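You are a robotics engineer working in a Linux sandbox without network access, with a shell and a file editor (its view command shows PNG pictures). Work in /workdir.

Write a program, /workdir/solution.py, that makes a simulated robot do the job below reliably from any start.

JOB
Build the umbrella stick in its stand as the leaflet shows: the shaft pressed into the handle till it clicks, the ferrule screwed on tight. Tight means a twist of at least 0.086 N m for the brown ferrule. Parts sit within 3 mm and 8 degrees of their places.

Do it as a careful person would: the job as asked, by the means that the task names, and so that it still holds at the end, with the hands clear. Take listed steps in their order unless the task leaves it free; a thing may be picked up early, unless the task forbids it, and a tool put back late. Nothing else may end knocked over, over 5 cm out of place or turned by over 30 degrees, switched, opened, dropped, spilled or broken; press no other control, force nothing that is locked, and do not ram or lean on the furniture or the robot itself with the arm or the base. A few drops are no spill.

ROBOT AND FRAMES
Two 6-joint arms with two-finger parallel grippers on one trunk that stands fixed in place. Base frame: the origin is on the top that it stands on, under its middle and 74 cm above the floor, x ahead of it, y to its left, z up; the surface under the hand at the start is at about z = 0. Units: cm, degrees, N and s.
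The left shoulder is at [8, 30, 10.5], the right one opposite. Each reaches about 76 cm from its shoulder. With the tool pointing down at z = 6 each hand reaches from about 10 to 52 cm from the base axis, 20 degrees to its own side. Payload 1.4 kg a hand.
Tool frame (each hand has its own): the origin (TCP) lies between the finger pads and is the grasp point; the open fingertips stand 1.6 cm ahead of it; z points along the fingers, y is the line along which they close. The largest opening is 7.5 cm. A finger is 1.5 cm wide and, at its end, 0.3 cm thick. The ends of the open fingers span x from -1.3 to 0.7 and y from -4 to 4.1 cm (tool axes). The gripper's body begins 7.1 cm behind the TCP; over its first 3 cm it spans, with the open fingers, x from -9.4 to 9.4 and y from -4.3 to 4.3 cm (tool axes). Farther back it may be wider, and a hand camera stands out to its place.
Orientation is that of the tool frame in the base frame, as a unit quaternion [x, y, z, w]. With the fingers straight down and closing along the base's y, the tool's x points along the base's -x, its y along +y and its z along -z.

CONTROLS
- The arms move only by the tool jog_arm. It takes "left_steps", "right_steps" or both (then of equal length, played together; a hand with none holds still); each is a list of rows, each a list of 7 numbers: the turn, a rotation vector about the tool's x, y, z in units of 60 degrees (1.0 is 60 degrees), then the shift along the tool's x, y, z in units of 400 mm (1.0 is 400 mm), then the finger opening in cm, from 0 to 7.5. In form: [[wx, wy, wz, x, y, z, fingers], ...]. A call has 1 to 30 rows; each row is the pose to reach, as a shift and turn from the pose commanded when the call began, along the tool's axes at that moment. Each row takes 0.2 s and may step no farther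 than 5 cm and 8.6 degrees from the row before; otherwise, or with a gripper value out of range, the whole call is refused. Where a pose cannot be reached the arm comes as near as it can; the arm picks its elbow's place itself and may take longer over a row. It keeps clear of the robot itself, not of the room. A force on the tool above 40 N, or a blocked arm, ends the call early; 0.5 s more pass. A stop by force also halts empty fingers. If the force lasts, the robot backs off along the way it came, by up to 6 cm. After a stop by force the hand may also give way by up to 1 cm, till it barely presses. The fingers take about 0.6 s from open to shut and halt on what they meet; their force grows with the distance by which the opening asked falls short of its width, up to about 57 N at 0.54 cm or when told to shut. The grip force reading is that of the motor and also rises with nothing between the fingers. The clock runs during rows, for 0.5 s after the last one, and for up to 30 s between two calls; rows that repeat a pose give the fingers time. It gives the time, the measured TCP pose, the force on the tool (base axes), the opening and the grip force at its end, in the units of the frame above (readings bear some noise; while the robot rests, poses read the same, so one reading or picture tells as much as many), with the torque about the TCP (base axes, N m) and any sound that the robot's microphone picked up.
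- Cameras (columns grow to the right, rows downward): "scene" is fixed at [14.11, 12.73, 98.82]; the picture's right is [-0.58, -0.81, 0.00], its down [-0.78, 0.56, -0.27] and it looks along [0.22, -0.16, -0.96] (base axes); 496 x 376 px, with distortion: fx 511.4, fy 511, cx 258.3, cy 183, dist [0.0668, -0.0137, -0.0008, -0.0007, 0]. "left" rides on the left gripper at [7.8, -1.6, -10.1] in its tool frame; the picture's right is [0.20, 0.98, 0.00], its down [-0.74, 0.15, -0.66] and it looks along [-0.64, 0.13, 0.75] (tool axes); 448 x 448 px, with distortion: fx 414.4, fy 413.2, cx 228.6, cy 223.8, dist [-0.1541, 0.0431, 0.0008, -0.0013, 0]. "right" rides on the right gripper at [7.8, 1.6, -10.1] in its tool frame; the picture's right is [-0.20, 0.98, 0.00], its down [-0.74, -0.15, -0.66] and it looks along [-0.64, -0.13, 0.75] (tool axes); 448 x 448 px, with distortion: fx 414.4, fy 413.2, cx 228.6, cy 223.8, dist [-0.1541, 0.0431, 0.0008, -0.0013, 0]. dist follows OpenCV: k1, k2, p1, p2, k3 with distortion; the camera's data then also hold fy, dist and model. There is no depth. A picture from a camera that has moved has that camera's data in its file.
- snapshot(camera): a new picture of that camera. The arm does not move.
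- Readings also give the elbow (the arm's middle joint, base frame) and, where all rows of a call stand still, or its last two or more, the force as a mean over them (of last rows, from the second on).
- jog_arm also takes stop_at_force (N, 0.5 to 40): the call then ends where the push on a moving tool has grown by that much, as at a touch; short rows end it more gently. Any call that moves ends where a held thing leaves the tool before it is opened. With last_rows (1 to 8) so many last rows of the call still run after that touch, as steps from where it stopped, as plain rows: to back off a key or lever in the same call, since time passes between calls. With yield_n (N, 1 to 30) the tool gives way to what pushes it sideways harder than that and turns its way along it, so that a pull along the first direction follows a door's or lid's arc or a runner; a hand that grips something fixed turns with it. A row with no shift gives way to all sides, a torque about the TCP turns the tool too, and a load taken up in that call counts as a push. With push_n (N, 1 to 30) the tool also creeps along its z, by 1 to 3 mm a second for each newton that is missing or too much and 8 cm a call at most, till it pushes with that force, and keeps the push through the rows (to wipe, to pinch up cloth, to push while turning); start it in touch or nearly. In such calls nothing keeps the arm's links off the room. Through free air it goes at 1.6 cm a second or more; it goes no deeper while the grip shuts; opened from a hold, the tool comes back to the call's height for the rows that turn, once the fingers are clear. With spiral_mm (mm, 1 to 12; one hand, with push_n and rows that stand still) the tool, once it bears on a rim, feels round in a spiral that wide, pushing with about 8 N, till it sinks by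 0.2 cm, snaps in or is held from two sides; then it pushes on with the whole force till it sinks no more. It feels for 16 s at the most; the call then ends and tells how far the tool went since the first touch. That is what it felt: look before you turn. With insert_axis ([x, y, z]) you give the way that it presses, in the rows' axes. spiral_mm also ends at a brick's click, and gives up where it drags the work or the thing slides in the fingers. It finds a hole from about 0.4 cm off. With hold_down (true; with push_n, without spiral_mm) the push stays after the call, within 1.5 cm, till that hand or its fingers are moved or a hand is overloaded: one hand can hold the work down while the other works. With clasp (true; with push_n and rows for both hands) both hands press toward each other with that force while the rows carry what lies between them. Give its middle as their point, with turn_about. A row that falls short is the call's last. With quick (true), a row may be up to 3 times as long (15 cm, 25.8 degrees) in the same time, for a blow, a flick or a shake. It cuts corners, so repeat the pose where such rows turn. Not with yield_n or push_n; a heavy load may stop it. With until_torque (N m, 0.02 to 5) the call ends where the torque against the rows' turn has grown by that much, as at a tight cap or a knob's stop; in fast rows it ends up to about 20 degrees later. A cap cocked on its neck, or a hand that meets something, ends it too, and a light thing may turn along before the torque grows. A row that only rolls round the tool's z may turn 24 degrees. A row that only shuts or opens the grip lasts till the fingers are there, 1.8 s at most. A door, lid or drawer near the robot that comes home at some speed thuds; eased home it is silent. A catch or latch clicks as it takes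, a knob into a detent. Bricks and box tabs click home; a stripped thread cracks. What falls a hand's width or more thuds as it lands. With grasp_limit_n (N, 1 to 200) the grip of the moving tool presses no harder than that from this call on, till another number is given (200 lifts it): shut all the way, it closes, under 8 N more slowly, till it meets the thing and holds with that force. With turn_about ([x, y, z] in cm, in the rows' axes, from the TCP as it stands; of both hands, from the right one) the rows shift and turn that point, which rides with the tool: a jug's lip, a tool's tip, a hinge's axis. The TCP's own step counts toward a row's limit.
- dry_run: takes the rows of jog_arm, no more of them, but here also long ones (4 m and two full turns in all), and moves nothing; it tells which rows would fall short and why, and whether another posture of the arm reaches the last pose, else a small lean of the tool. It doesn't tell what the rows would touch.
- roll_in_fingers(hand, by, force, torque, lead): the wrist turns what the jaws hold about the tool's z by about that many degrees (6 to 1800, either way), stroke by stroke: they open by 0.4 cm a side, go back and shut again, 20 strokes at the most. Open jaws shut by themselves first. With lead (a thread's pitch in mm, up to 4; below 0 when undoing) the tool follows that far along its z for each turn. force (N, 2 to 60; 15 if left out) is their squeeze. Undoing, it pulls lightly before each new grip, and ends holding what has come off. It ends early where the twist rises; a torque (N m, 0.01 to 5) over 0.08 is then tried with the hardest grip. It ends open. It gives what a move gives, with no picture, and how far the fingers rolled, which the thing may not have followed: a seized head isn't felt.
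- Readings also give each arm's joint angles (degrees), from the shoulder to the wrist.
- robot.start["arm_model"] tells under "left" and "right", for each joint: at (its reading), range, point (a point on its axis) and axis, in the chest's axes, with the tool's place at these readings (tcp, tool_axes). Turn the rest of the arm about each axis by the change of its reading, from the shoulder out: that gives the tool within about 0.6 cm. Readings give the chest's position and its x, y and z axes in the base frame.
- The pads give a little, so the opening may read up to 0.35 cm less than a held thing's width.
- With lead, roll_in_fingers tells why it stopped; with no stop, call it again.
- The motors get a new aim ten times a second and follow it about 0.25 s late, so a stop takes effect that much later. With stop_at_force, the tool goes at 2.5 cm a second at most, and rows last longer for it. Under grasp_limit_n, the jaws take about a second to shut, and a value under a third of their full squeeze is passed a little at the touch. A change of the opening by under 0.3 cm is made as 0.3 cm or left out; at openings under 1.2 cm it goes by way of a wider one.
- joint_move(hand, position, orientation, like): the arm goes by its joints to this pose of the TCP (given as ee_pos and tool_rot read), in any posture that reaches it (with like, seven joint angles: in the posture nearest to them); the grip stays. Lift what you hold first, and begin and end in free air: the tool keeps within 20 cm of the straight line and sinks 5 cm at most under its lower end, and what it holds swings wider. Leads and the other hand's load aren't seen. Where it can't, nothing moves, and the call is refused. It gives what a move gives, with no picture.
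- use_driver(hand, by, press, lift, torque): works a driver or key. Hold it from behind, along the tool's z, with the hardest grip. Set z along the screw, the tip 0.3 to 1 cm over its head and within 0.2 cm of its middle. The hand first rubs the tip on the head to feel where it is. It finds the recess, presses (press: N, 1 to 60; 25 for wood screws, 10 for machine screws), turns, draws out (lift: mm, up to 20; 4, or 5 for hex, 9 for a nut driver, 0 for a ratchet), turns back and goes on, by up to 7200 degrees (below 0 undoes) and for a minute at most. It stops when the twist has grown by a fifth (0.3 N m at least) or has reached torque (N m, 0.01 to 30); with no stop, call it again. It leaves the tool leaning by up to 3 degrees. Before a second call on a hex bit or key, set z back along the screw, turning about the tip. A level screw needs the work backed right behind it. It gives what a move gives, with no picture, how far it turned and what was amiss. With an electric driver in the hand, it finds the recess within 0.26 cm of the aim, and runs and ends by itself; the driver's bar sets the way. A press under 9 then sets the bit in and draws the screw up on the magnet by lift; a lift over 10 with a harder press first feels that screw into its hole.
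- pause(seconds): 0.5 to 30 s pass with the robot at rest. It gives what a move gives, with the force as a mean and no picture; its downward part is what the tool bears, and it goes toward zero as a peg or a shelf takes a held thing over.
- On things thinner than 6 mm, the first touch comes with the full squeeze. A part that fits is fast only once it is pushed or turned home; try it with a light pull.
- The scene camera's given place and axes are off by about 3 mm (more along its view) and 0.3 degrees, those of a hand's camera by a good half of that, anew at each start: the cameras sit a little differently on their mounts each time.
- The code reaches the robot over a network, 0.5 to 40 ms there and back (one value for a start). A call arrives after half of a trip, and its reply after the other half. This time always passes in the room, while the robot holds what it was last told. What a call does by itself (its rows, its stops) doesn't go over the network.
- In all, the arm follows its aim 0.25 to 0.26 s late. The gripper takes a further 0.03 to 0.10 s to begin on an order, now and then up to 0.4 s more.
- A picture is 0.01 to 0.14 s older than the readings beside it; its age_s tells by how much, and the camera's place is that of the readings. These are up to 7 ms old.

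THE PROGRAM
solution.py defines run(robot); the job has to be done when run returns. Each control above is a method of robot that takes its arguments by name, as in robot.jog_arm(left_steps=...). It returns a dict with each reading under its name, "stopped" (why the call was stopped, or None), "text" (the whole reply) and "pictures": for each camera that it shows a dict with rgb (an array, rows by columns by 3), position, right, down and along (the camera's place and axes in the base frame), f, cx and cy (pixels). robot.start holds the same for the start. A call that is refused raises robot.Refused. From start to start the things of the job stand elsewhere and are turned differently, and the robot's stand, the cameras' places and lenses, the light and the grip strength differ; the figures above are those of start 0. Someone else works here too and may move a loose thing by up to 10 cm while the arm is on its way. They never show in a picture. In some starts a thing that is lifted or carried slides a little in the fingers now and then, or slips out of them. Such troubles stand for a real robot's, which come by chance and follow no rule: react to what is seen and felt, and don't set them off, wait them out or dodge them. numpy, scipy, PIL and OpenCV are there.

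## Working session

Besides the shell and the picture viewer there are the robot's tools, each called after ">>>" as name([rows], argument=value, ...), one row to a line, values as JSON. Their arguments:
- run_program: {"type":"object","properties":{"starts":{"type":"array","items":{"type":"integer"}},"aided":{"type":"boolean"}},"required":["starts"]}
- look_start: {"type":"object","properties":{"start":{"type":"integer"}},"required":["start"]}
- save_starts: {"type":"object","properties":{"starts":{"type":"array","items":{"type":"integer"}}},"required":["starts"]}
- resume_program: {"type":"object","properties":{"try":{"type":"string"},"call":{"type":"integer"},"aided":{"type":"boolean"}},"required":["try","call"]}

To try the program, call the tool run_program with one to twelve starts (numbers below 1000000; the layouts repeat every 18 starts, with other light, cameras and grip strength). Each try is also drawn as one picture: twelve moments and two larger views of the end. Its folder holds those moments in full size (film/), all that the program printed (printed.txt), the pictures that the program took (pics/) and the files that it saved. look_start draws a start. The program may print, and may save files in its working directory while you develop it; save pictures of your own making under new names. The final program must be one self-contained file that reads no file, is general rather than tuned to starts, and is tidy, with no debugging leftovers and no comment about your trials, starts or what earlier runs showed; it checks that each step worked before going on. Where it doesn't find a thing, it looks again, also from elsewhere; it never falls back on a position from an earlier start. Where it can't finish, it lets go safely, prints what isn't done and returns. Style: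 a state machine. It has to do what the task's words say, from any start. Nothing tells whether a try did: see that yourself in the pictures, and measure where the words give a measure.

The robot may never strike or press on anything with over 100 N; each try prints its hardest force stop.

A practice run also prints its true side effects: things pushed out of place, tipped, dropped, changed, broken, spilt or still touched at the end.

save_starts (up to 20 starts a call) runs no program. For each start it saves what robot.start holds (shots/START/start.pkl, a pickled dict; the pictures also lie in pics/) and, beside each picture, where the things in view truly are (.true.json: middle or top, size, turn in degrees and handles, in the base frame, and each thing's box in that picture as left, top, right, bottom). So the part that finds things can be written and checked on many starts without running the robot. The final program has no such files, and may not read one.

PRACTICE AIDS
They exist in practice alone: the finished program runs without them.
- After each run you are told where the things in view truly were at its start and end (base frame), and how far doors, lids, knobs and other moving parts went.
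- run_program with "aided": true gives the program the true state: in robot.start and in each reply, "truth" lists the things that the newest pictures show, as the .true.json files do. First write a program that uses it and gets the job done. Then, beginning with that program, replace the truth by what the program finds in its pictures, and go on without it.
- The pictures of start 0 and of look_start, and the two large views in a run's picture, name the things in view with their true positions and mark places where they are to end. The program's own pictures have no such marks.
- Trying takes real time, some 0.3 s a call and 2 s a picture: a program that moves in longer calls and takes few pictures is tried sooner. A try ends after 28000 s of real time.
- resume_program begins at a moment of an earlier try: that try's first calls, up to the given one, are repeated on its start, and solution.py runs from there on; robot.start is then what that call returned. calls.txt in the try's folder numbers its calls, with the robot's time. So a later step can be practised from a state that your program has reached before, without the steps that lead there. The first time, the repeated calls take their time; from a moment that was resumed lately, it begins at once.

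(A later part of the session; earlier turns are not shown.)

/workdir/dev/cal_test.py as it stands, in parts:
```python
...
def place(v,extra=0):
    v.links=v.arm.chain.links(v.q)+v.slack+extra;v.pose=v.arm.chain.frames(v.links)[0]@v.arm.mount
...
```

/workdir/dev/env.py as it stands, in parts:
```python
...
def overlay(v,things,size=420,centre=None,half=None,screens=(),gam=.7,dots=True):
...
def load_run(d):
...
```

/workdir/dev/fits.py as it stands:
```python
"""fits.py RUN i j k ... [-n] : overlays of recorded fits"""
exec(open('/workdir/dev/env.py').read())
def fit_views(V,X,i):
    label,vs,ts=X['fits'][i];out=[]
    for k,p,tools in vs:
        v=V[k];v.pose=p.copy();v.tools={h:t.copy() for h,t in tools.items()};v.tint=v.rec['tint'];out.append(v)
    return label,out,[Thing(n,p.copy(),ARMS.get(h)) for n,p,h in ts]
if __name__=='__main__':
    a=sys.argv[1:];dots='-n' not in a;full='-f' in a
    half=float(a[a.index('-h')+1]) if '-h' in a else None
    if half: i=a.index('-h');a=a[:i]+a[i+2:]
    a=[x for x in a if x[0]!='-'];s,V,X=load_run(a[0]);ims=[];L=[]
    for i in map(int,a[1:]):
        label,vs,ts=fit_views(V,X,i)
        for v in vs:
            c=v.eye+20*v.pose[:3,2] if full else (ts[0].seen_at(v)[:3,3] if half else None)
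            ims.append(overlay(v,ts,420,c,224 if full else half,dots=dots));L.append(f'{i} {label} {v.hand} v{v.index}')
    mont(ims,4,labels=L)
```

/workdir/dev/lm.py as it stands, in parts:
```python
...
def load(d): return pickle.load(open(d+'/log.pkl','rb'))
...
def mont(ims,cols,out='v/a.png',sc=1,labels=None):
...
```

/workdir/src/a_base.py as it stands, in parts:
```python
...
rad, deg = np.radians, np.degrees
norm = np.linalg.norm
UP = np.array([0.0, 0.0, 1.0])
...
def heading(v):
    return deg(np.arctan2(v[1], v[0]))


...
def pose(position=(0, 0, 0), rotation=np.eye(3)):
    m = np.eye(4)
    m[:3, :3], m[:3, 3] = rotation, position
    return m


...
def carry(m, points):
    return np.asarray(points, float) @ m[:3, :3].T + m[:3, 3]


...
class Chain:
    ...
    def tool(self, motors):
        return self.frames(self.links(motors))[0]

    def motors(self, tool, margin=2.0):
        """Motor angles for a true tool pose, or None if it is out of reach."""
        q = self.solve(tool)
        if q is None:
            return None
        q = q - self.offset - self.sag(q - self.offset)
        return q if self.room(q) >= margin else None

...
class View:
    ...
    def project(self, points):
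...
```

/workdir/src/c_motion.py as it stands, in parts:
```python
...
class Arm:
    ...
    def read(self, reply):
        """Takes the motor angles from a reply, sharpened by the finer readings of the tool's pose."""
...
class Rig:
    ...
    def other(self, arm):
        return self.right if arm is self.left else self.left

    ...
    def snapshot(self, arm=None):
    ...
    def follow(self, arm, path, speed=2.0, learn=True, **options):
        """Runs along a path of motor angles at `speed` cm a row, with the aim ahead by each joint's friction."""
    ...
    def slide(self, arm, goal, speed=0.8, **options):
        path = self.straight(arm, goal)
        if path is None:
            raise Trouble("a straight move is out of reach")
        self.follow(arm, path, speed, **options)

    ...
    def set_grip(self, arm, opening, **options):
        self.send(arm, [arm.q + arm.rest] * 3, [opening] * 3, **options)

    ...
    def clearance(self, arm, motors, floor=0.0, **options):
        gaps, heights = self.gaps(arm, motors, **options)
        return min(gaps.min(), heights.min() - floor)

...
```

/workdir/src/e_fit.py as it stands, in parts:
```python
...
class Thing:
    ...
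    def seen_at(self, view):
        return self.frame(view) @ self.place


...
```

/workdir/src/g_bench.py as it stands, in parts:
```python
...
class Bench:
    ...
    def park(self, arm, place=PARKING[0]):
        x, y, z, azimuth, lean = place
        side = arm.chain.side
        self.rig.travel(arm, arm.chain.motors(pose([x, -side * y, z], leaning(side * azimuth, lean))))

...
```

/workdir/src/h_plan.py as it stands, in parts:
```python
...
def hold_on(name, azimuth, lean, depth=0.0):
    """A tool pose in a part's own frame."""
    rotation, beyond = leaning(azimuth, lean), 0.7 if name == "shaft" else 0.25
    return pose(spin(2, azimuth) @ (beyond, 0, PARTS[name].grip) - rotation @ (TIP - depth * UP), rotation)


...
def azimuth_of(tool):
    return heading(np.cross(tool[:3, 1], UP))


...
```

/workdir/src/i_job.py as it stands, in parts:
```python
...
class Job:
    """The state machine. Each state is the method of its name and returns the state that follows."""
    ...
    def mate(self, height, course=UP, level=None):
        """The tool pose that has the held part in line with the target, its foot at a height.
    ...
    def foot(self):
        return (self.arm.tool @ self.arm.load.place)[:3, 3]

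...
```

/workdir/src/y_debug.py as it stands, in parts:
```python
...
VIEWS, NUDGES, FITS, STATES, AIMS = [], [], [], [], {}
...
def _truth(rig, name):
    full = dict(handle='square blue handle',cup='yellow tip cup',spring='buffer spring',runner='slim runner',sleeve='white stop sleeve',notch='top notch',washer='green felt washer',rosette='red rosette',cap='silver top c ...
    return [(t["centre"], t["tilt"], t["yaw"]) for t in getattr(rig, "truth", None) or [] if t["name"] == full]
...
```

View /workdir/v/a.png

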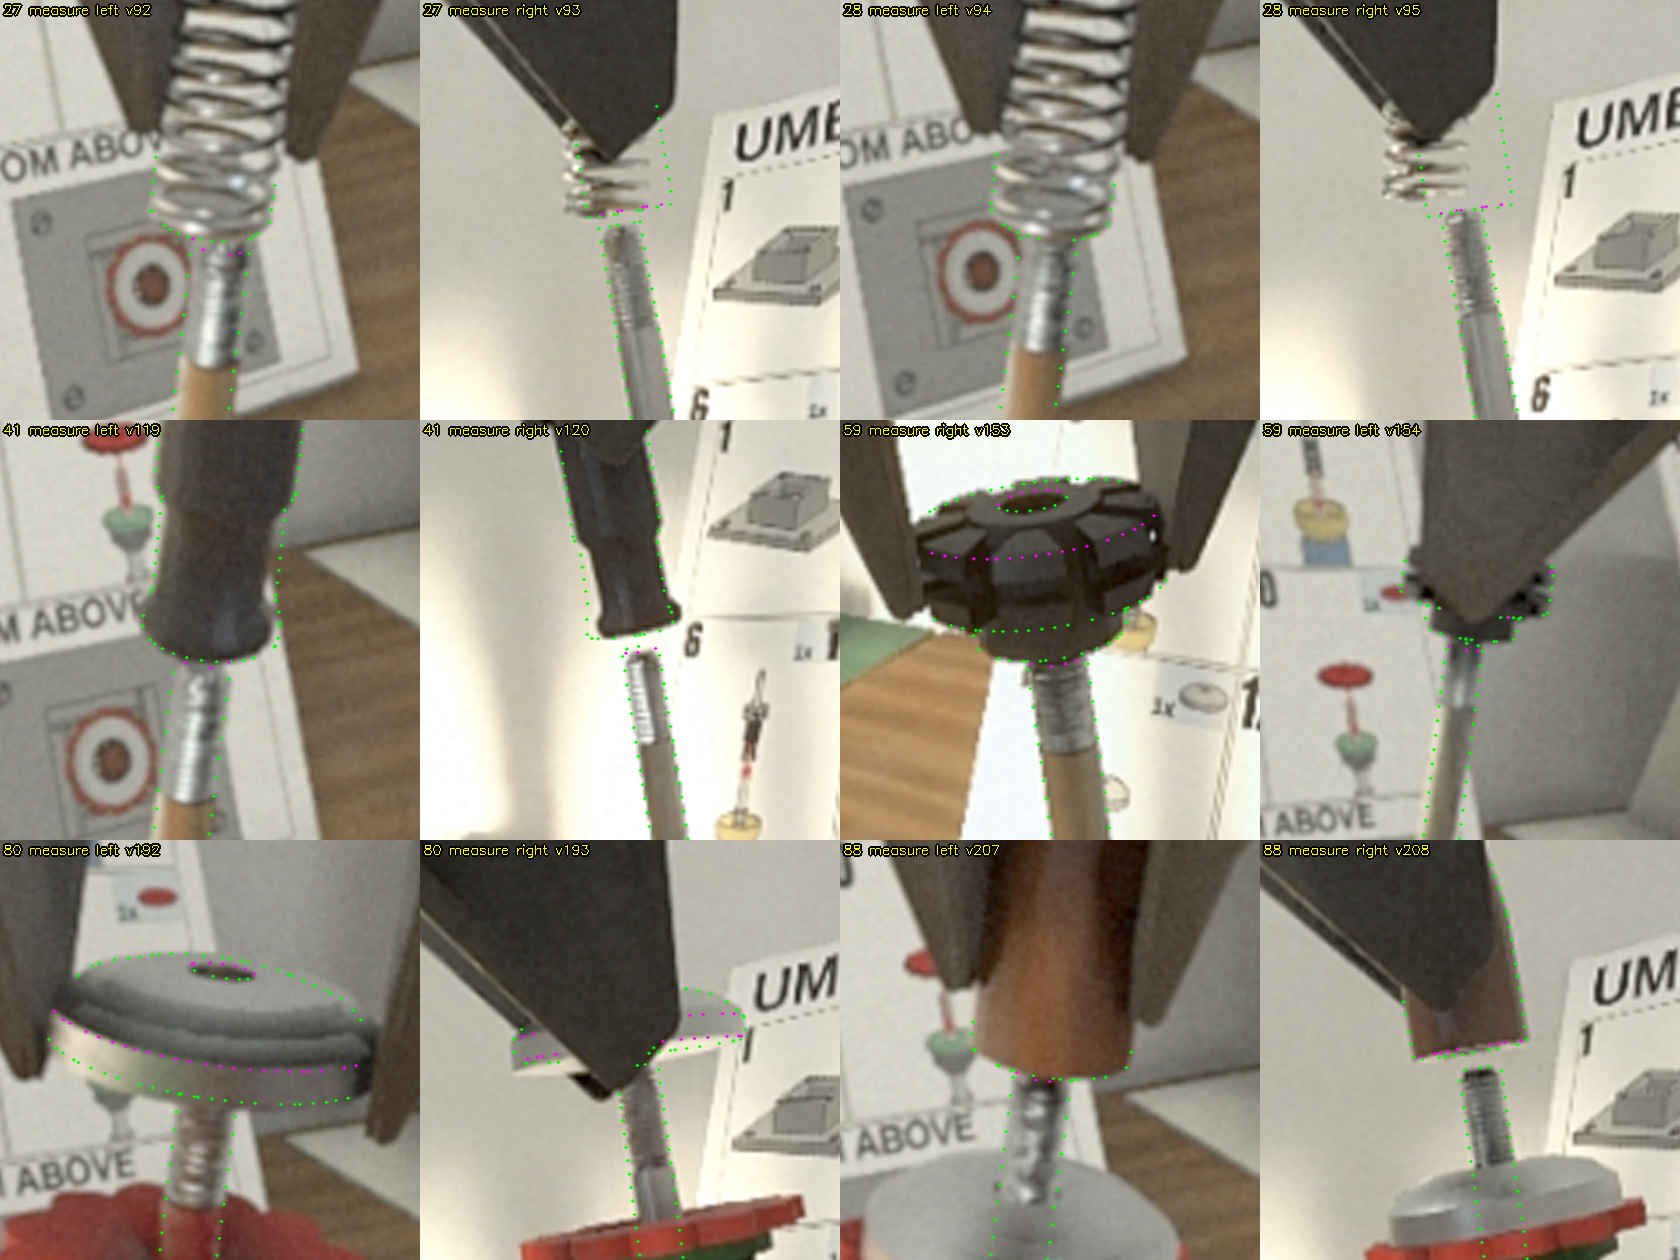

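```bash
cd /workdir && for s in 2 3 6 9; do grep -A14 "== PICK spring" runs/014_start$s/log.txt | grep "measure\|glance\|grasp" | head -5 | sed 's/  */ /g' | cut -c1-220; done; grep -A14 "== PICK sleeve" runs/014_start2/log.txt | grep "measure\|glance\|grasp" | head -5 | sed 's/  */ /g' | cut -c1-220
cat > /tmp/s.py <<'EOF'
exec(open('/workdir/dev/fits.py').read().split("if __name__")[0])
ims=[]
for d,nm in(('014_start2','sleeve'),('014_start3','spring'),('014_start6','spring'),('014_start9','spring')):
    s,V,X=load_run(d);I=[i for i,f in enumerate(X['fits']) if f[2][0][0]==nm];row=[]
    for i in (I[0],I[3],I[4]):
        l,vs,ts=fit_views(V,X,i)
        for v in vs: row.append(overlay(v,ts,300,carry(ts[0].seen_at(v),UP*1.),45,dots=False))
    ims+=row
mont(ims,5)
EOF
python3 /tmp/s.py
```

```text
[211 351s] grasp right True lean 38 world 45 az 15 room 1.95 open 2.9 [ 49.61 -21.01 0.1 ]
[214 359s] glance 24 0.49 [-0.07 -0. -0.12] [-1.08 0.87 -0.7 ] [([45.9, 8.2, 1.3], 0, 180.0)]
[216 361s] glance 25 0.4 [-0.02 -0.03 -0.05] [0.01 1.55 0.4 ] [([45.9, 8.2, 1.3], 0, 180.0)]
[230 384s] measure 27 held [-0.3 -0.13 0.15] [ 0.3 0.8 -0.2] target [ 0.04 -0.01 0.28] [-0.03 0.3 ] [0.2 0.7 0.6 0.8] rel [ 0.38 0.09 17.9 ] tilt 1.0 [([45.9, 8.2, 1.3], 0, 180.0)]
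[238 390s] measure 28 held [ 0.04 -0.02 0.25] [-0.1 4.4 0.1] target [0.19 0.14 0.05] [-0.02 0.3 ] [0.5 0.8 0.6 0.7] rel [-0.16 -0.07 17.51] tilt 5.1 [([45.9, 8.2, 1.3], 0, 180.0)]
[237 398s] grasp right True lean 38 world 40 az 54 room 1.87 open 2.9 [31.24 22.04 -0.04]
[240 407s] glance 25 0.67 [-0.03 0.11 0.08] [ 2.24 0.25 -0.54] [([29.5, 23.6, 1.3], 0, 160.0)]
[242 410s] glance 26 0.73 [-0. 0.01 0.02] [ 2.68 -2.22 0.22] [([29.5, 23.6, 1.3], 0, 160.0)]
[257 436s] measure 28 held [ 0.16 0.01 -0.36] [ 0.7 6.1 -0.6] target [-0.01 -0.13 0.23] [-0.33 0.1 ] [0.4 0.7 0.4 0.7] rel [ 0.03 -0.1 18.14] tilt 6.3 [([30.2, -0.5, 23.0], 7, 155.0)]
[265 446s] measure 29 held [-0.11 -0.02 0.09] [-0.1 4.7 0. ] target [0.13 0.14 0.18] [-0.1 0.03] [0.6 0.7 0.4 0.6] rel [-0.16 -0.1 17.74] tilt 4.8 [([30.1, -0.5, 22.9], 1, 154.0)]
[221 364s] grasp right True lean 38 world 40 az 63 room 1.76 open 2.9 [19.24 17.04 -0.24]
[224 372s] glance 23 0.73 [0.02 0.07 0.11] [ 1.31 -0.54 0.61] [([19.3, 16.6, 1.3], 0, 97.0)]
[226 375s] glance 24 0.65 [0.05 0.01 0.09] [ 1.89 -1.44 -0.47] [([19.3, 16.6, 1.3], 0, 97.0)]
[241 400s] measure 26 held [ 0.14 0. -0.33] [-0. 10.1 -0. ] target [-0.05 -0.05 -0.04] [ 0.13 -0.05] [0.7 0.7 0.5 0.6] rel [-0.25 0.01 18.33] tilt 10.4 [([34.8, -0.5, 22.9], 6, 80.0)]
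[248 411s] measure 27 held [ 0.07 0.01 -0.1 ] [-0.1 2.9 0.2] target [0.04 0.07 0.14] [0.13 0.07] [0.5 0.8 0.4 0.6] rel [-0.22 -0.25 17.59] tilt 4.3 [([34.9, -0.7, 22.4], 3, 79.0)]
[217 369s] grasp left True lean 32 world 41 az -22 room 1.46 open 2.9 [33.08 27.87 -0.22]
[220 377s] glance 24 0.52 [ 0.01 -0.01 0.02] [ 0.79 -0.24 1.89] [([32.0, 28.1, 1.3], 0, 66.0)]
[222 380s] glance 25 0.36 [0.07 0.01 0.15] [ 0.56 0.08 -0.2 ] [([32.0, 28.1, 1.3], 0, 66.0)]
[236 407s] measure 27 held [-0.17 0.06 0.18] [-0.5 -0.2 0.3] target [ 0.19 -0.06 0.17] [-0.27 -0.06] [0.7 0.5 0.4 0.9] rel [ 0.27 -0.03 17.68] tilt 0.6 [([35.1, -0.4, 22.8], 9, 41.0)]
[240 409s] measure 28 held [-0.06 0.02 0.1 ] [ 0. 0.6 -0. ] target [-0.08 0.08 0.18] [-0.18 -0.03] [0.7 0.6 0.1 0.9] rel [ 0.12 -0.07 17.5 ] tilt 1.5 [([34.8, -0.3, 22.8], 10, 41.0)]
[335 507s] grasp left True lean 38 world 42 az -42 room 1.87 open 3.1 [46.27 7.47 0.09]
[338 516s] glance 46 0.51 [0.04 0.01 0.04] [0.66 1.05 0.04] [([35.0, 4.5, 7.8], 0, 93.0)]
[340 518s] glance 47 0.34 [ 0.01 -0.01 0.03] [ 0.37 -0.16 0.14] [([35.0, 4.5, 7.8], 0, 93.0)]
[352 540s] measure 49 held [ 0.08 -0.12 -0.17] [ 2.1 4. -1.7] target [-0.01 0.15 0.05] [-0.29 0.04] [0.7 0.6 0.5 0.8] rel [-0.16 -0.09 18.29] tilt 5.5 [([35.0, 4.5, 7.8], 0, 93.0)]
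[359 548s] measure 50 held [-0.06 -0.07 0.02] [-0.4 -0.3 0.4] target [ 0.05 0.01 -0.11] [-0.2 0.31] [0.6 0.6 0.5 0.8] rel [-0.2 -0.14 17.85] tilt 1.1 [([35.0, 4.5, 7.8], 0, 93.0)]
```

View /workdir/v/a.png

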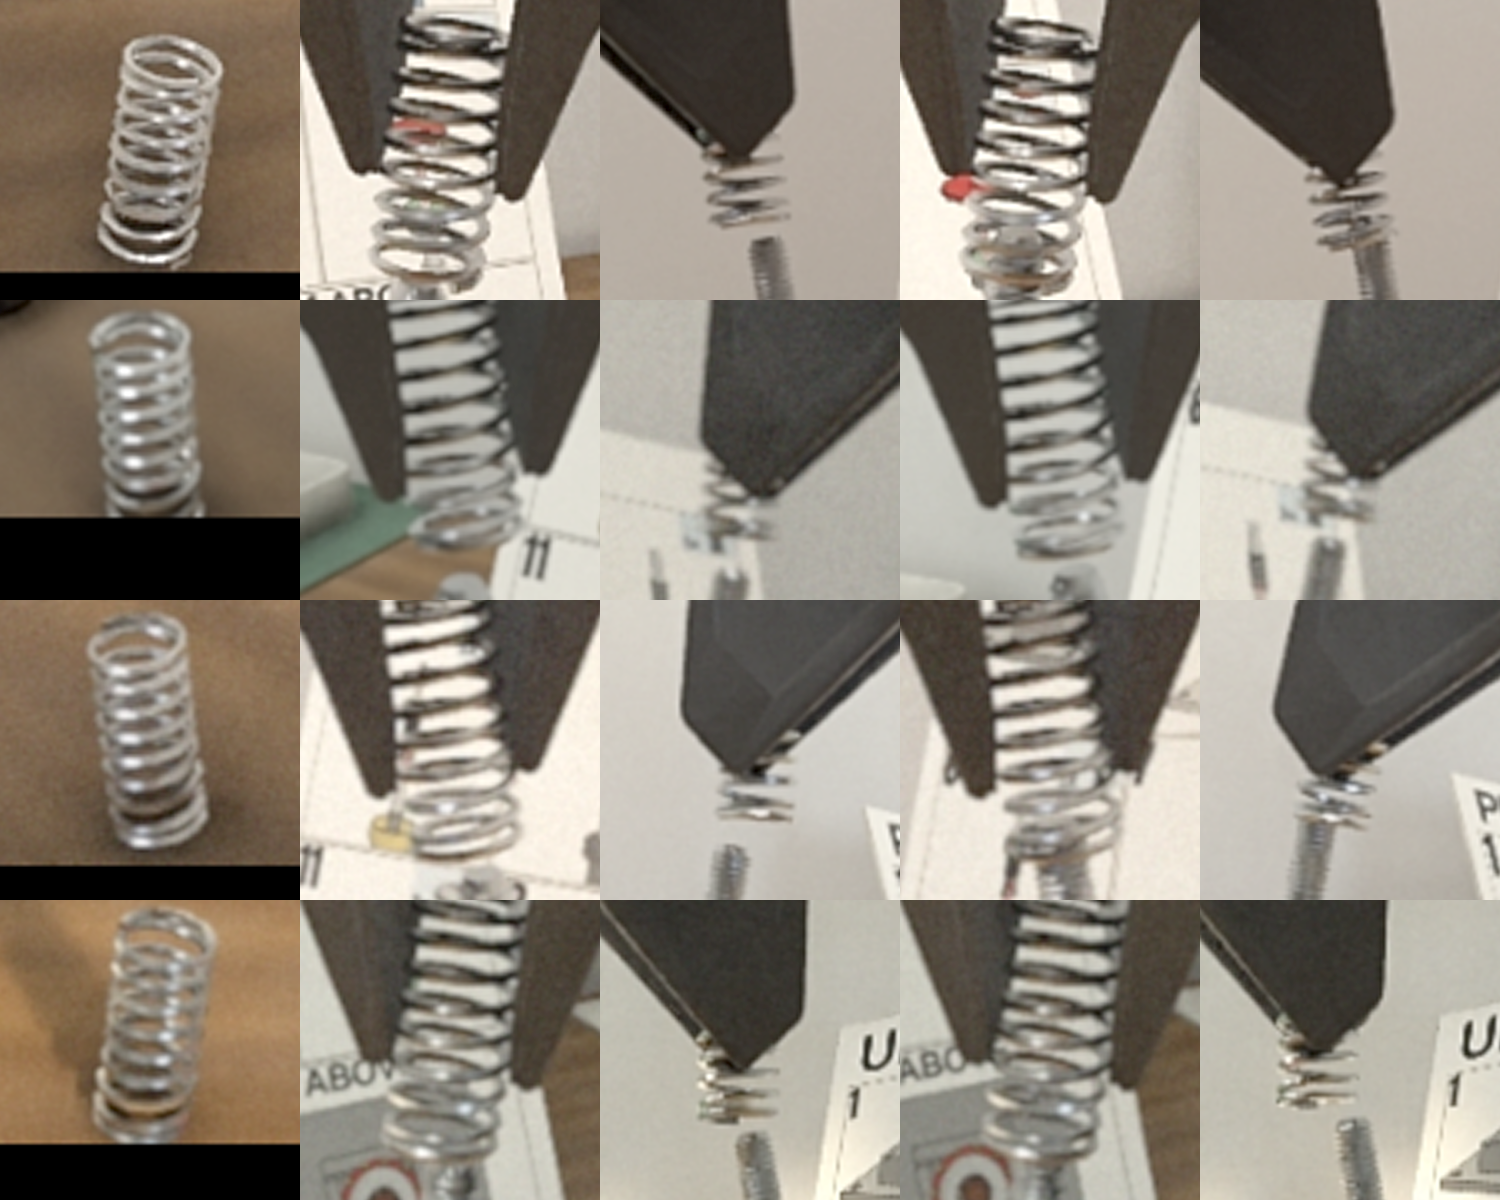

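```bash
cd /workdir && cat > /tmp/s.py <<'EOF'
exec(open('/workdir/dev/fits.py').read().split("if __name__")[0])
import copy
def stroke(length,angle):
    k=np.zeros((length,length),np.uint8);d=(length//2*np.array([np.cos(rad(angle)),np.sin(rad(angle))])).round().astype(int)
    return cv2.line(k,tuple(map(int,length//2-d)),tuple(map(int,length//2+d)),1)
def ribbing(view,angle,L):
    g=np.log(cv2.GaussianBlur(view.rgb.astype(np.float32).mean(2),(0,0),.7)+30)
    a,b=stroke(L,angle),stroke(2*L-3,angle)
    t=cv2.morphologyEx(g,cv2.MORPH_CLOSE,a)-cv2.morphologyEx(g,cv2.MORPH_OPEN,a)
    t=cv2.morphologyEx(t,cv2.MORPH_OPEN,b)
    return t**2/(t**2+.07**2)
ims=[]
for d,nm in(('014_start2','sleeve'),('014_start3','spring'),('014_start6','spring'),('014_start9','spring')):
    s,V,X=load_run(d);I=[i for i,f in enumerate(X['fits']) if f[2][0][0]==nm];row=[]
    for i in (I[0],I[3],I[4]):
        l,vs,ts=fit_views(V,X,i)
        for v in vs:
            p=v.project(carry(ts[0].seen_at(v),[0*UP,UP]));w=copy.copy(v);L=int(norm(p[1]-p[0])*.45)//2*2+1
            w.rgb=np.dstack([(255*ribbing(v,heading(p[1]-p[0]),L)).astype(np.uint8)]*3)
            row.append(overlay(w,ts,300,carry(ts[0].seen_at(v),UP*1.),45,dots=False,gam=1))
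    ims+=row
mont(ims,5)
EOF
python3 /tmp/s.py
```

```text
(no output)
```

View /workdir/v/a.png

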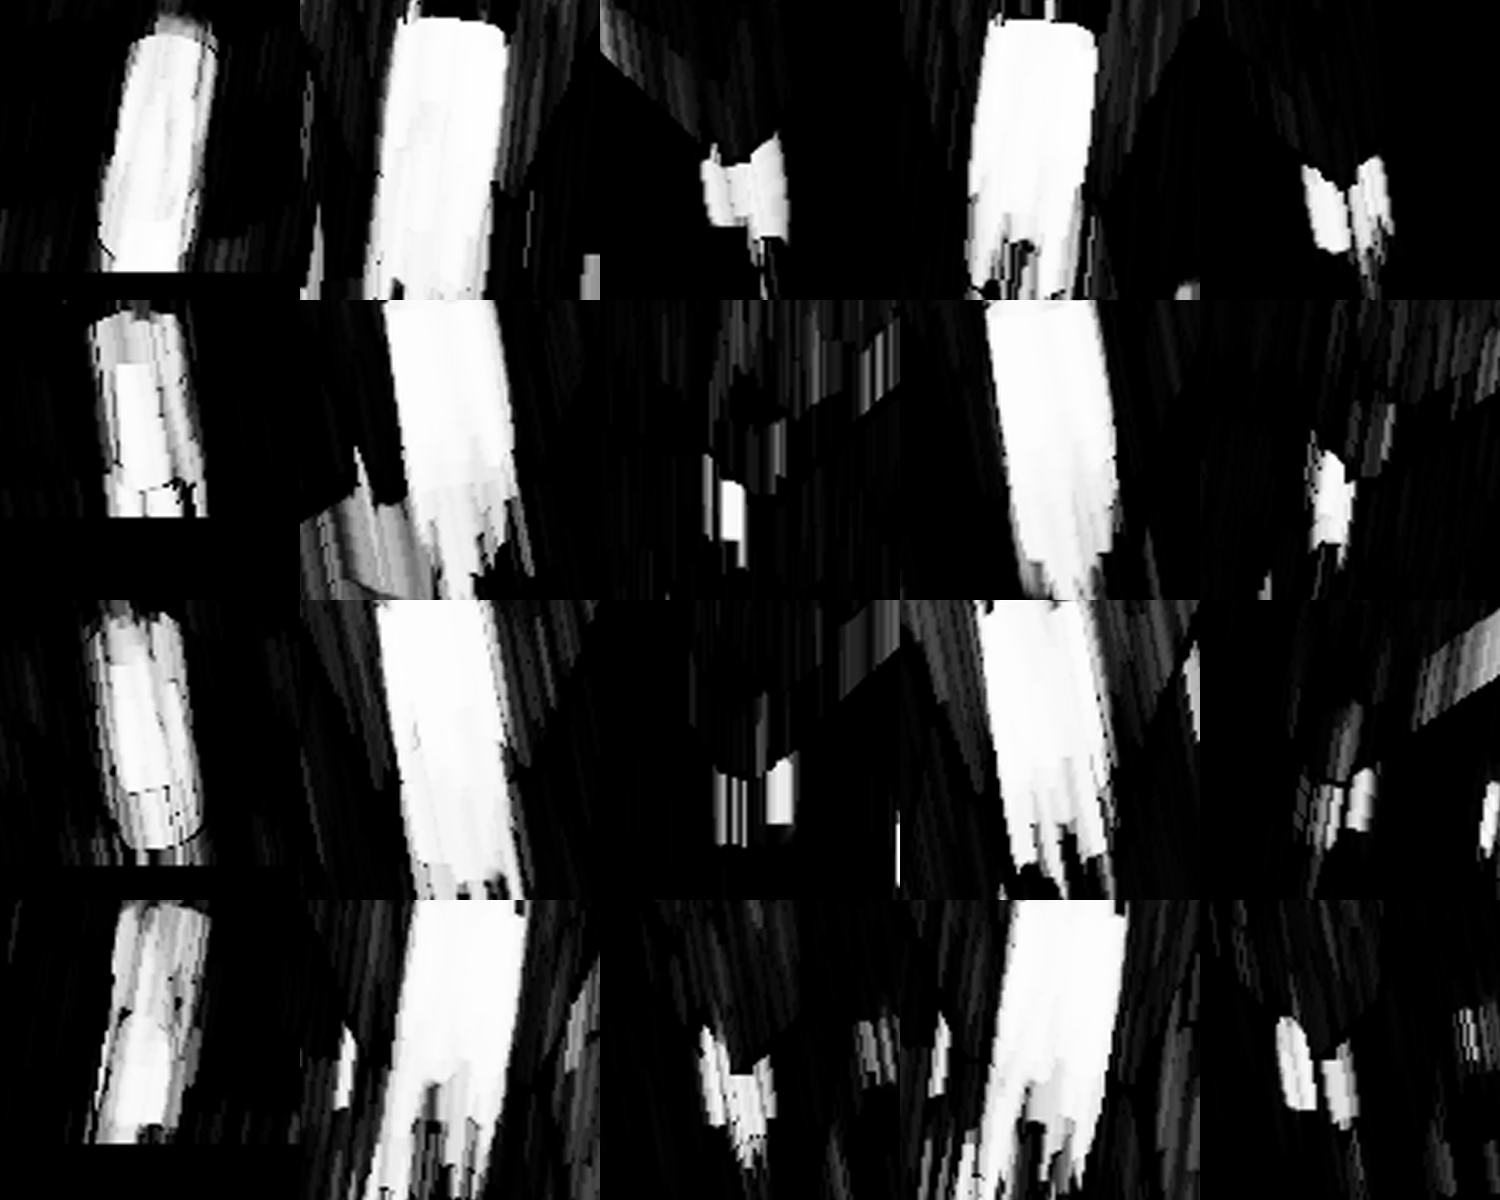

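```bash
cd /workdir && tail -4 runs/014_start6/log.txt | cut -c1-250; tail -3 runs/014_start6/calls.txt; cat > /tmp/x.py <<'EOF'
def screw(self):
    rig, arm = self.rig, self.arm
    helper=rig.other(arm)
    def wrench():
        s=STATES[-1][1][arm.hand]; return "F",s[1],"T",s[2],"grip",s[3],s[4]
    def tr():
        rig.snapshot(arm); return _truth(rig,"ferrule"),_truth(rig,"shaft"),_truth(rig,"cap")
    top=self.target.place[2,3]+17.5
    for k in range(3):
        rig.slide(arm,self.mate(self.foot()[2]-0.3),0.3,learn=False); rig.log("down",self.foot(),top,*wrench(),*tr())
    rig.snapshot(helper)
    rig.set_grip(arm,2.8); rig.log("released",*tr()); rig.snapshot(helper)
    self.bench.park(helper)
    axis=self.mate(self.foot()[2])@arm.load.place; c=axis[:3,3]; arm.load=None
    radial=heading(c-arm.chain.base)
    def at(a): return pose(c)@hold_on("ferrule",radial+a,40)
    for a in range(-80,81,10):
        q=arm.chain.motors(at(a)); rig.log(a,q,None if q is None else rig.clearance(arm,q,skip=("stick",)))
    def arc(a,b,speed): rig.follow(arm,[arm.chain.motors(at(x),0) for x in np.linspace(a,b,int(abs(a-b)/5)+2)[1:]],speed,learn=False)
    now=azimuth_of(arm.tool)-radial
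    for k,F in enumerate([6]*14+[8,10,12,15,18,22,27,33,40,50]):
        arc(now,45,3.0)
        rig.set_grip(arm,0.0,grasp_limit_n=F); rig.set_grip(arm,0.0)
        T=[]
        for a in (45,15,-15):
            arc(a,a-30,2.5); s=STATES[-1][1][arm.hand]; T.append(s[2][2]+np.cross(arm.tool[:3,3]-c,s[1])[2]/100)
        rig.log("stroke",k,F,np.array(T),*wrench(),arm.tool[:3,3]-at(-45)[:3,3],*tr())
        now=-45
        rig.set_grip(arm,2.8)
        if "crack" in rig.heard: break
    return None
Job.screw=screw
EOF
python3 dev/build.py resume 014_start6 SCREW at 561 extra /tmp/x.py
```

```text
[558 806s] measure 90 held [-0.02  0.   -0.  ] [-0.2 -0.5  0.1] target [ 0.12 -0.08  0.05] [-0.81  2.56] [0.7 0.3 0.9 0.3] rel [-0.12  0.04 17.74] tilt 1.1 [([34.9, -0.4, 23.5], 1, -177.0)]
[559 808s] sank 1.05 of 1.0 dq [ 0.09  1.51  0.09 -0.02  0.09  0.  ] [-1.   1.6 -0.5]
[561 808s] measure 91 held [ 0.   -0.01  0.01] [ 0.2  0.3 -0.2] target [-0.11 -0.14 -0.02] [-0.14  3.07] [0.8 0.2 0.9 0.3] rel [-0.04 -0.09 16.7 ] tilt 2.9 [([35.1, -0.6, 22.4], 1, -177.0)]
[561 808s] == FINISH ferrule
559 807.9 s jog_arm
560 807.9 s snapshot
561 807.9 s snapshot
014_start6 ck_0530_SCREW_ferrule.pkl
```

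>>> resume_program(try="014_start6", call=561, aided=true)

```text
start 6: the program ran to its end; ended at 1250 s after 203 calls; force stops 0; side effects: none; picture: runs/015_start6/film.png
truly, at the start (base frame, cm): square blue handle middle [41.8, -1.0, 2.8], turned 168.0 degrees; yellow tip cup middle [48.0, 3.3, 0.9], turned -74.0 degrees; buffer spring middle [19.3, 16.6, 1.3], turned 97.0 degrees; slim runner middle [49.1, -16.7, 2.2], turned -132.0 degrees; white stop sleeve middle [27.5, -8.9, 1.1], turned 2.0 degrees; top notch middle [23.5, -4.6, 0.7], turned -107.0 degrees; green felt washer middle [37.8, -14.7, 2.1], turned -86.0 degrees; red rosette middle [31.4, 19.4, 2.1], turned -94.0 degrees; silver top cap middle [25.2, -21.5, 2.3], turned -86.0 degrees; short shaft middle [44.3, 18.5, 9.7], turned -94.0 degrees; brown ferrule middle [49.4, -2.3, 1.9], turned -173.0 degrees; teal upper shell middle [40.8, -30.5, 1.8], turned -90.0 degrees; red upper shell middle [40.8, -36.0, 1.8], turned -90.0 degrees; shell board middle [35.0, -36.0, 0.5], turned -90.0 degrees; yellow lower shell middle [29.6, -30.5, 1.7], turned -90.0 degrees; yellow upper shell middle [40.8, -41.5, 1.8], turned -90.0 degrees
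truly, at the end (base frame, cm): square blue handle middle [35.0, -0.5, 3.6], turned 75.0 degrees; yellow tip cup middle [35.0, -0.5, 7.3], turned -98.0 degrees; slim runner middle [35.0, -0.5, 11.5], turned -108.0 degrees; white stop sleeve middle [35.0, -0.5, 14.8], turned 26.0 degrees; top notch middle [35.0, -0.5, 18.0], turned -136.0 degrees; green felt washer middle [35.0, -0.5, 18.8], turned -112.0 degrees; red rosette middle [35.0, -0.5, 19.1], turned -152.0 degrees; silver top cap middle [35.0, -0.5, 19.6], turned -106.0 degrees; short shaft middle [35.0, -0.5, 12.6], turned -108.0 degrees; brown ferrule middle [35.0, -0.5, 21.9], turned 116.0 degrees; red lower shell middle [29.6, -41.5, 1.7], turned -90.0 degrees; peg board middle [37.6, 15.9, 2.0], turned -94.0 degrees; teal lower shell middle [29.6, -36.0, 1.7], turned -90.0 degrees; peg board middle [31.5, -18.1, 1.1], turned -86.0 degrees; yellow lower shell middle [29.6, -30.5, 1.7], turned -90.0 degrees; stick leaflet middle [62.8, 3.6, 13.3], turned -90.0 degrees
```

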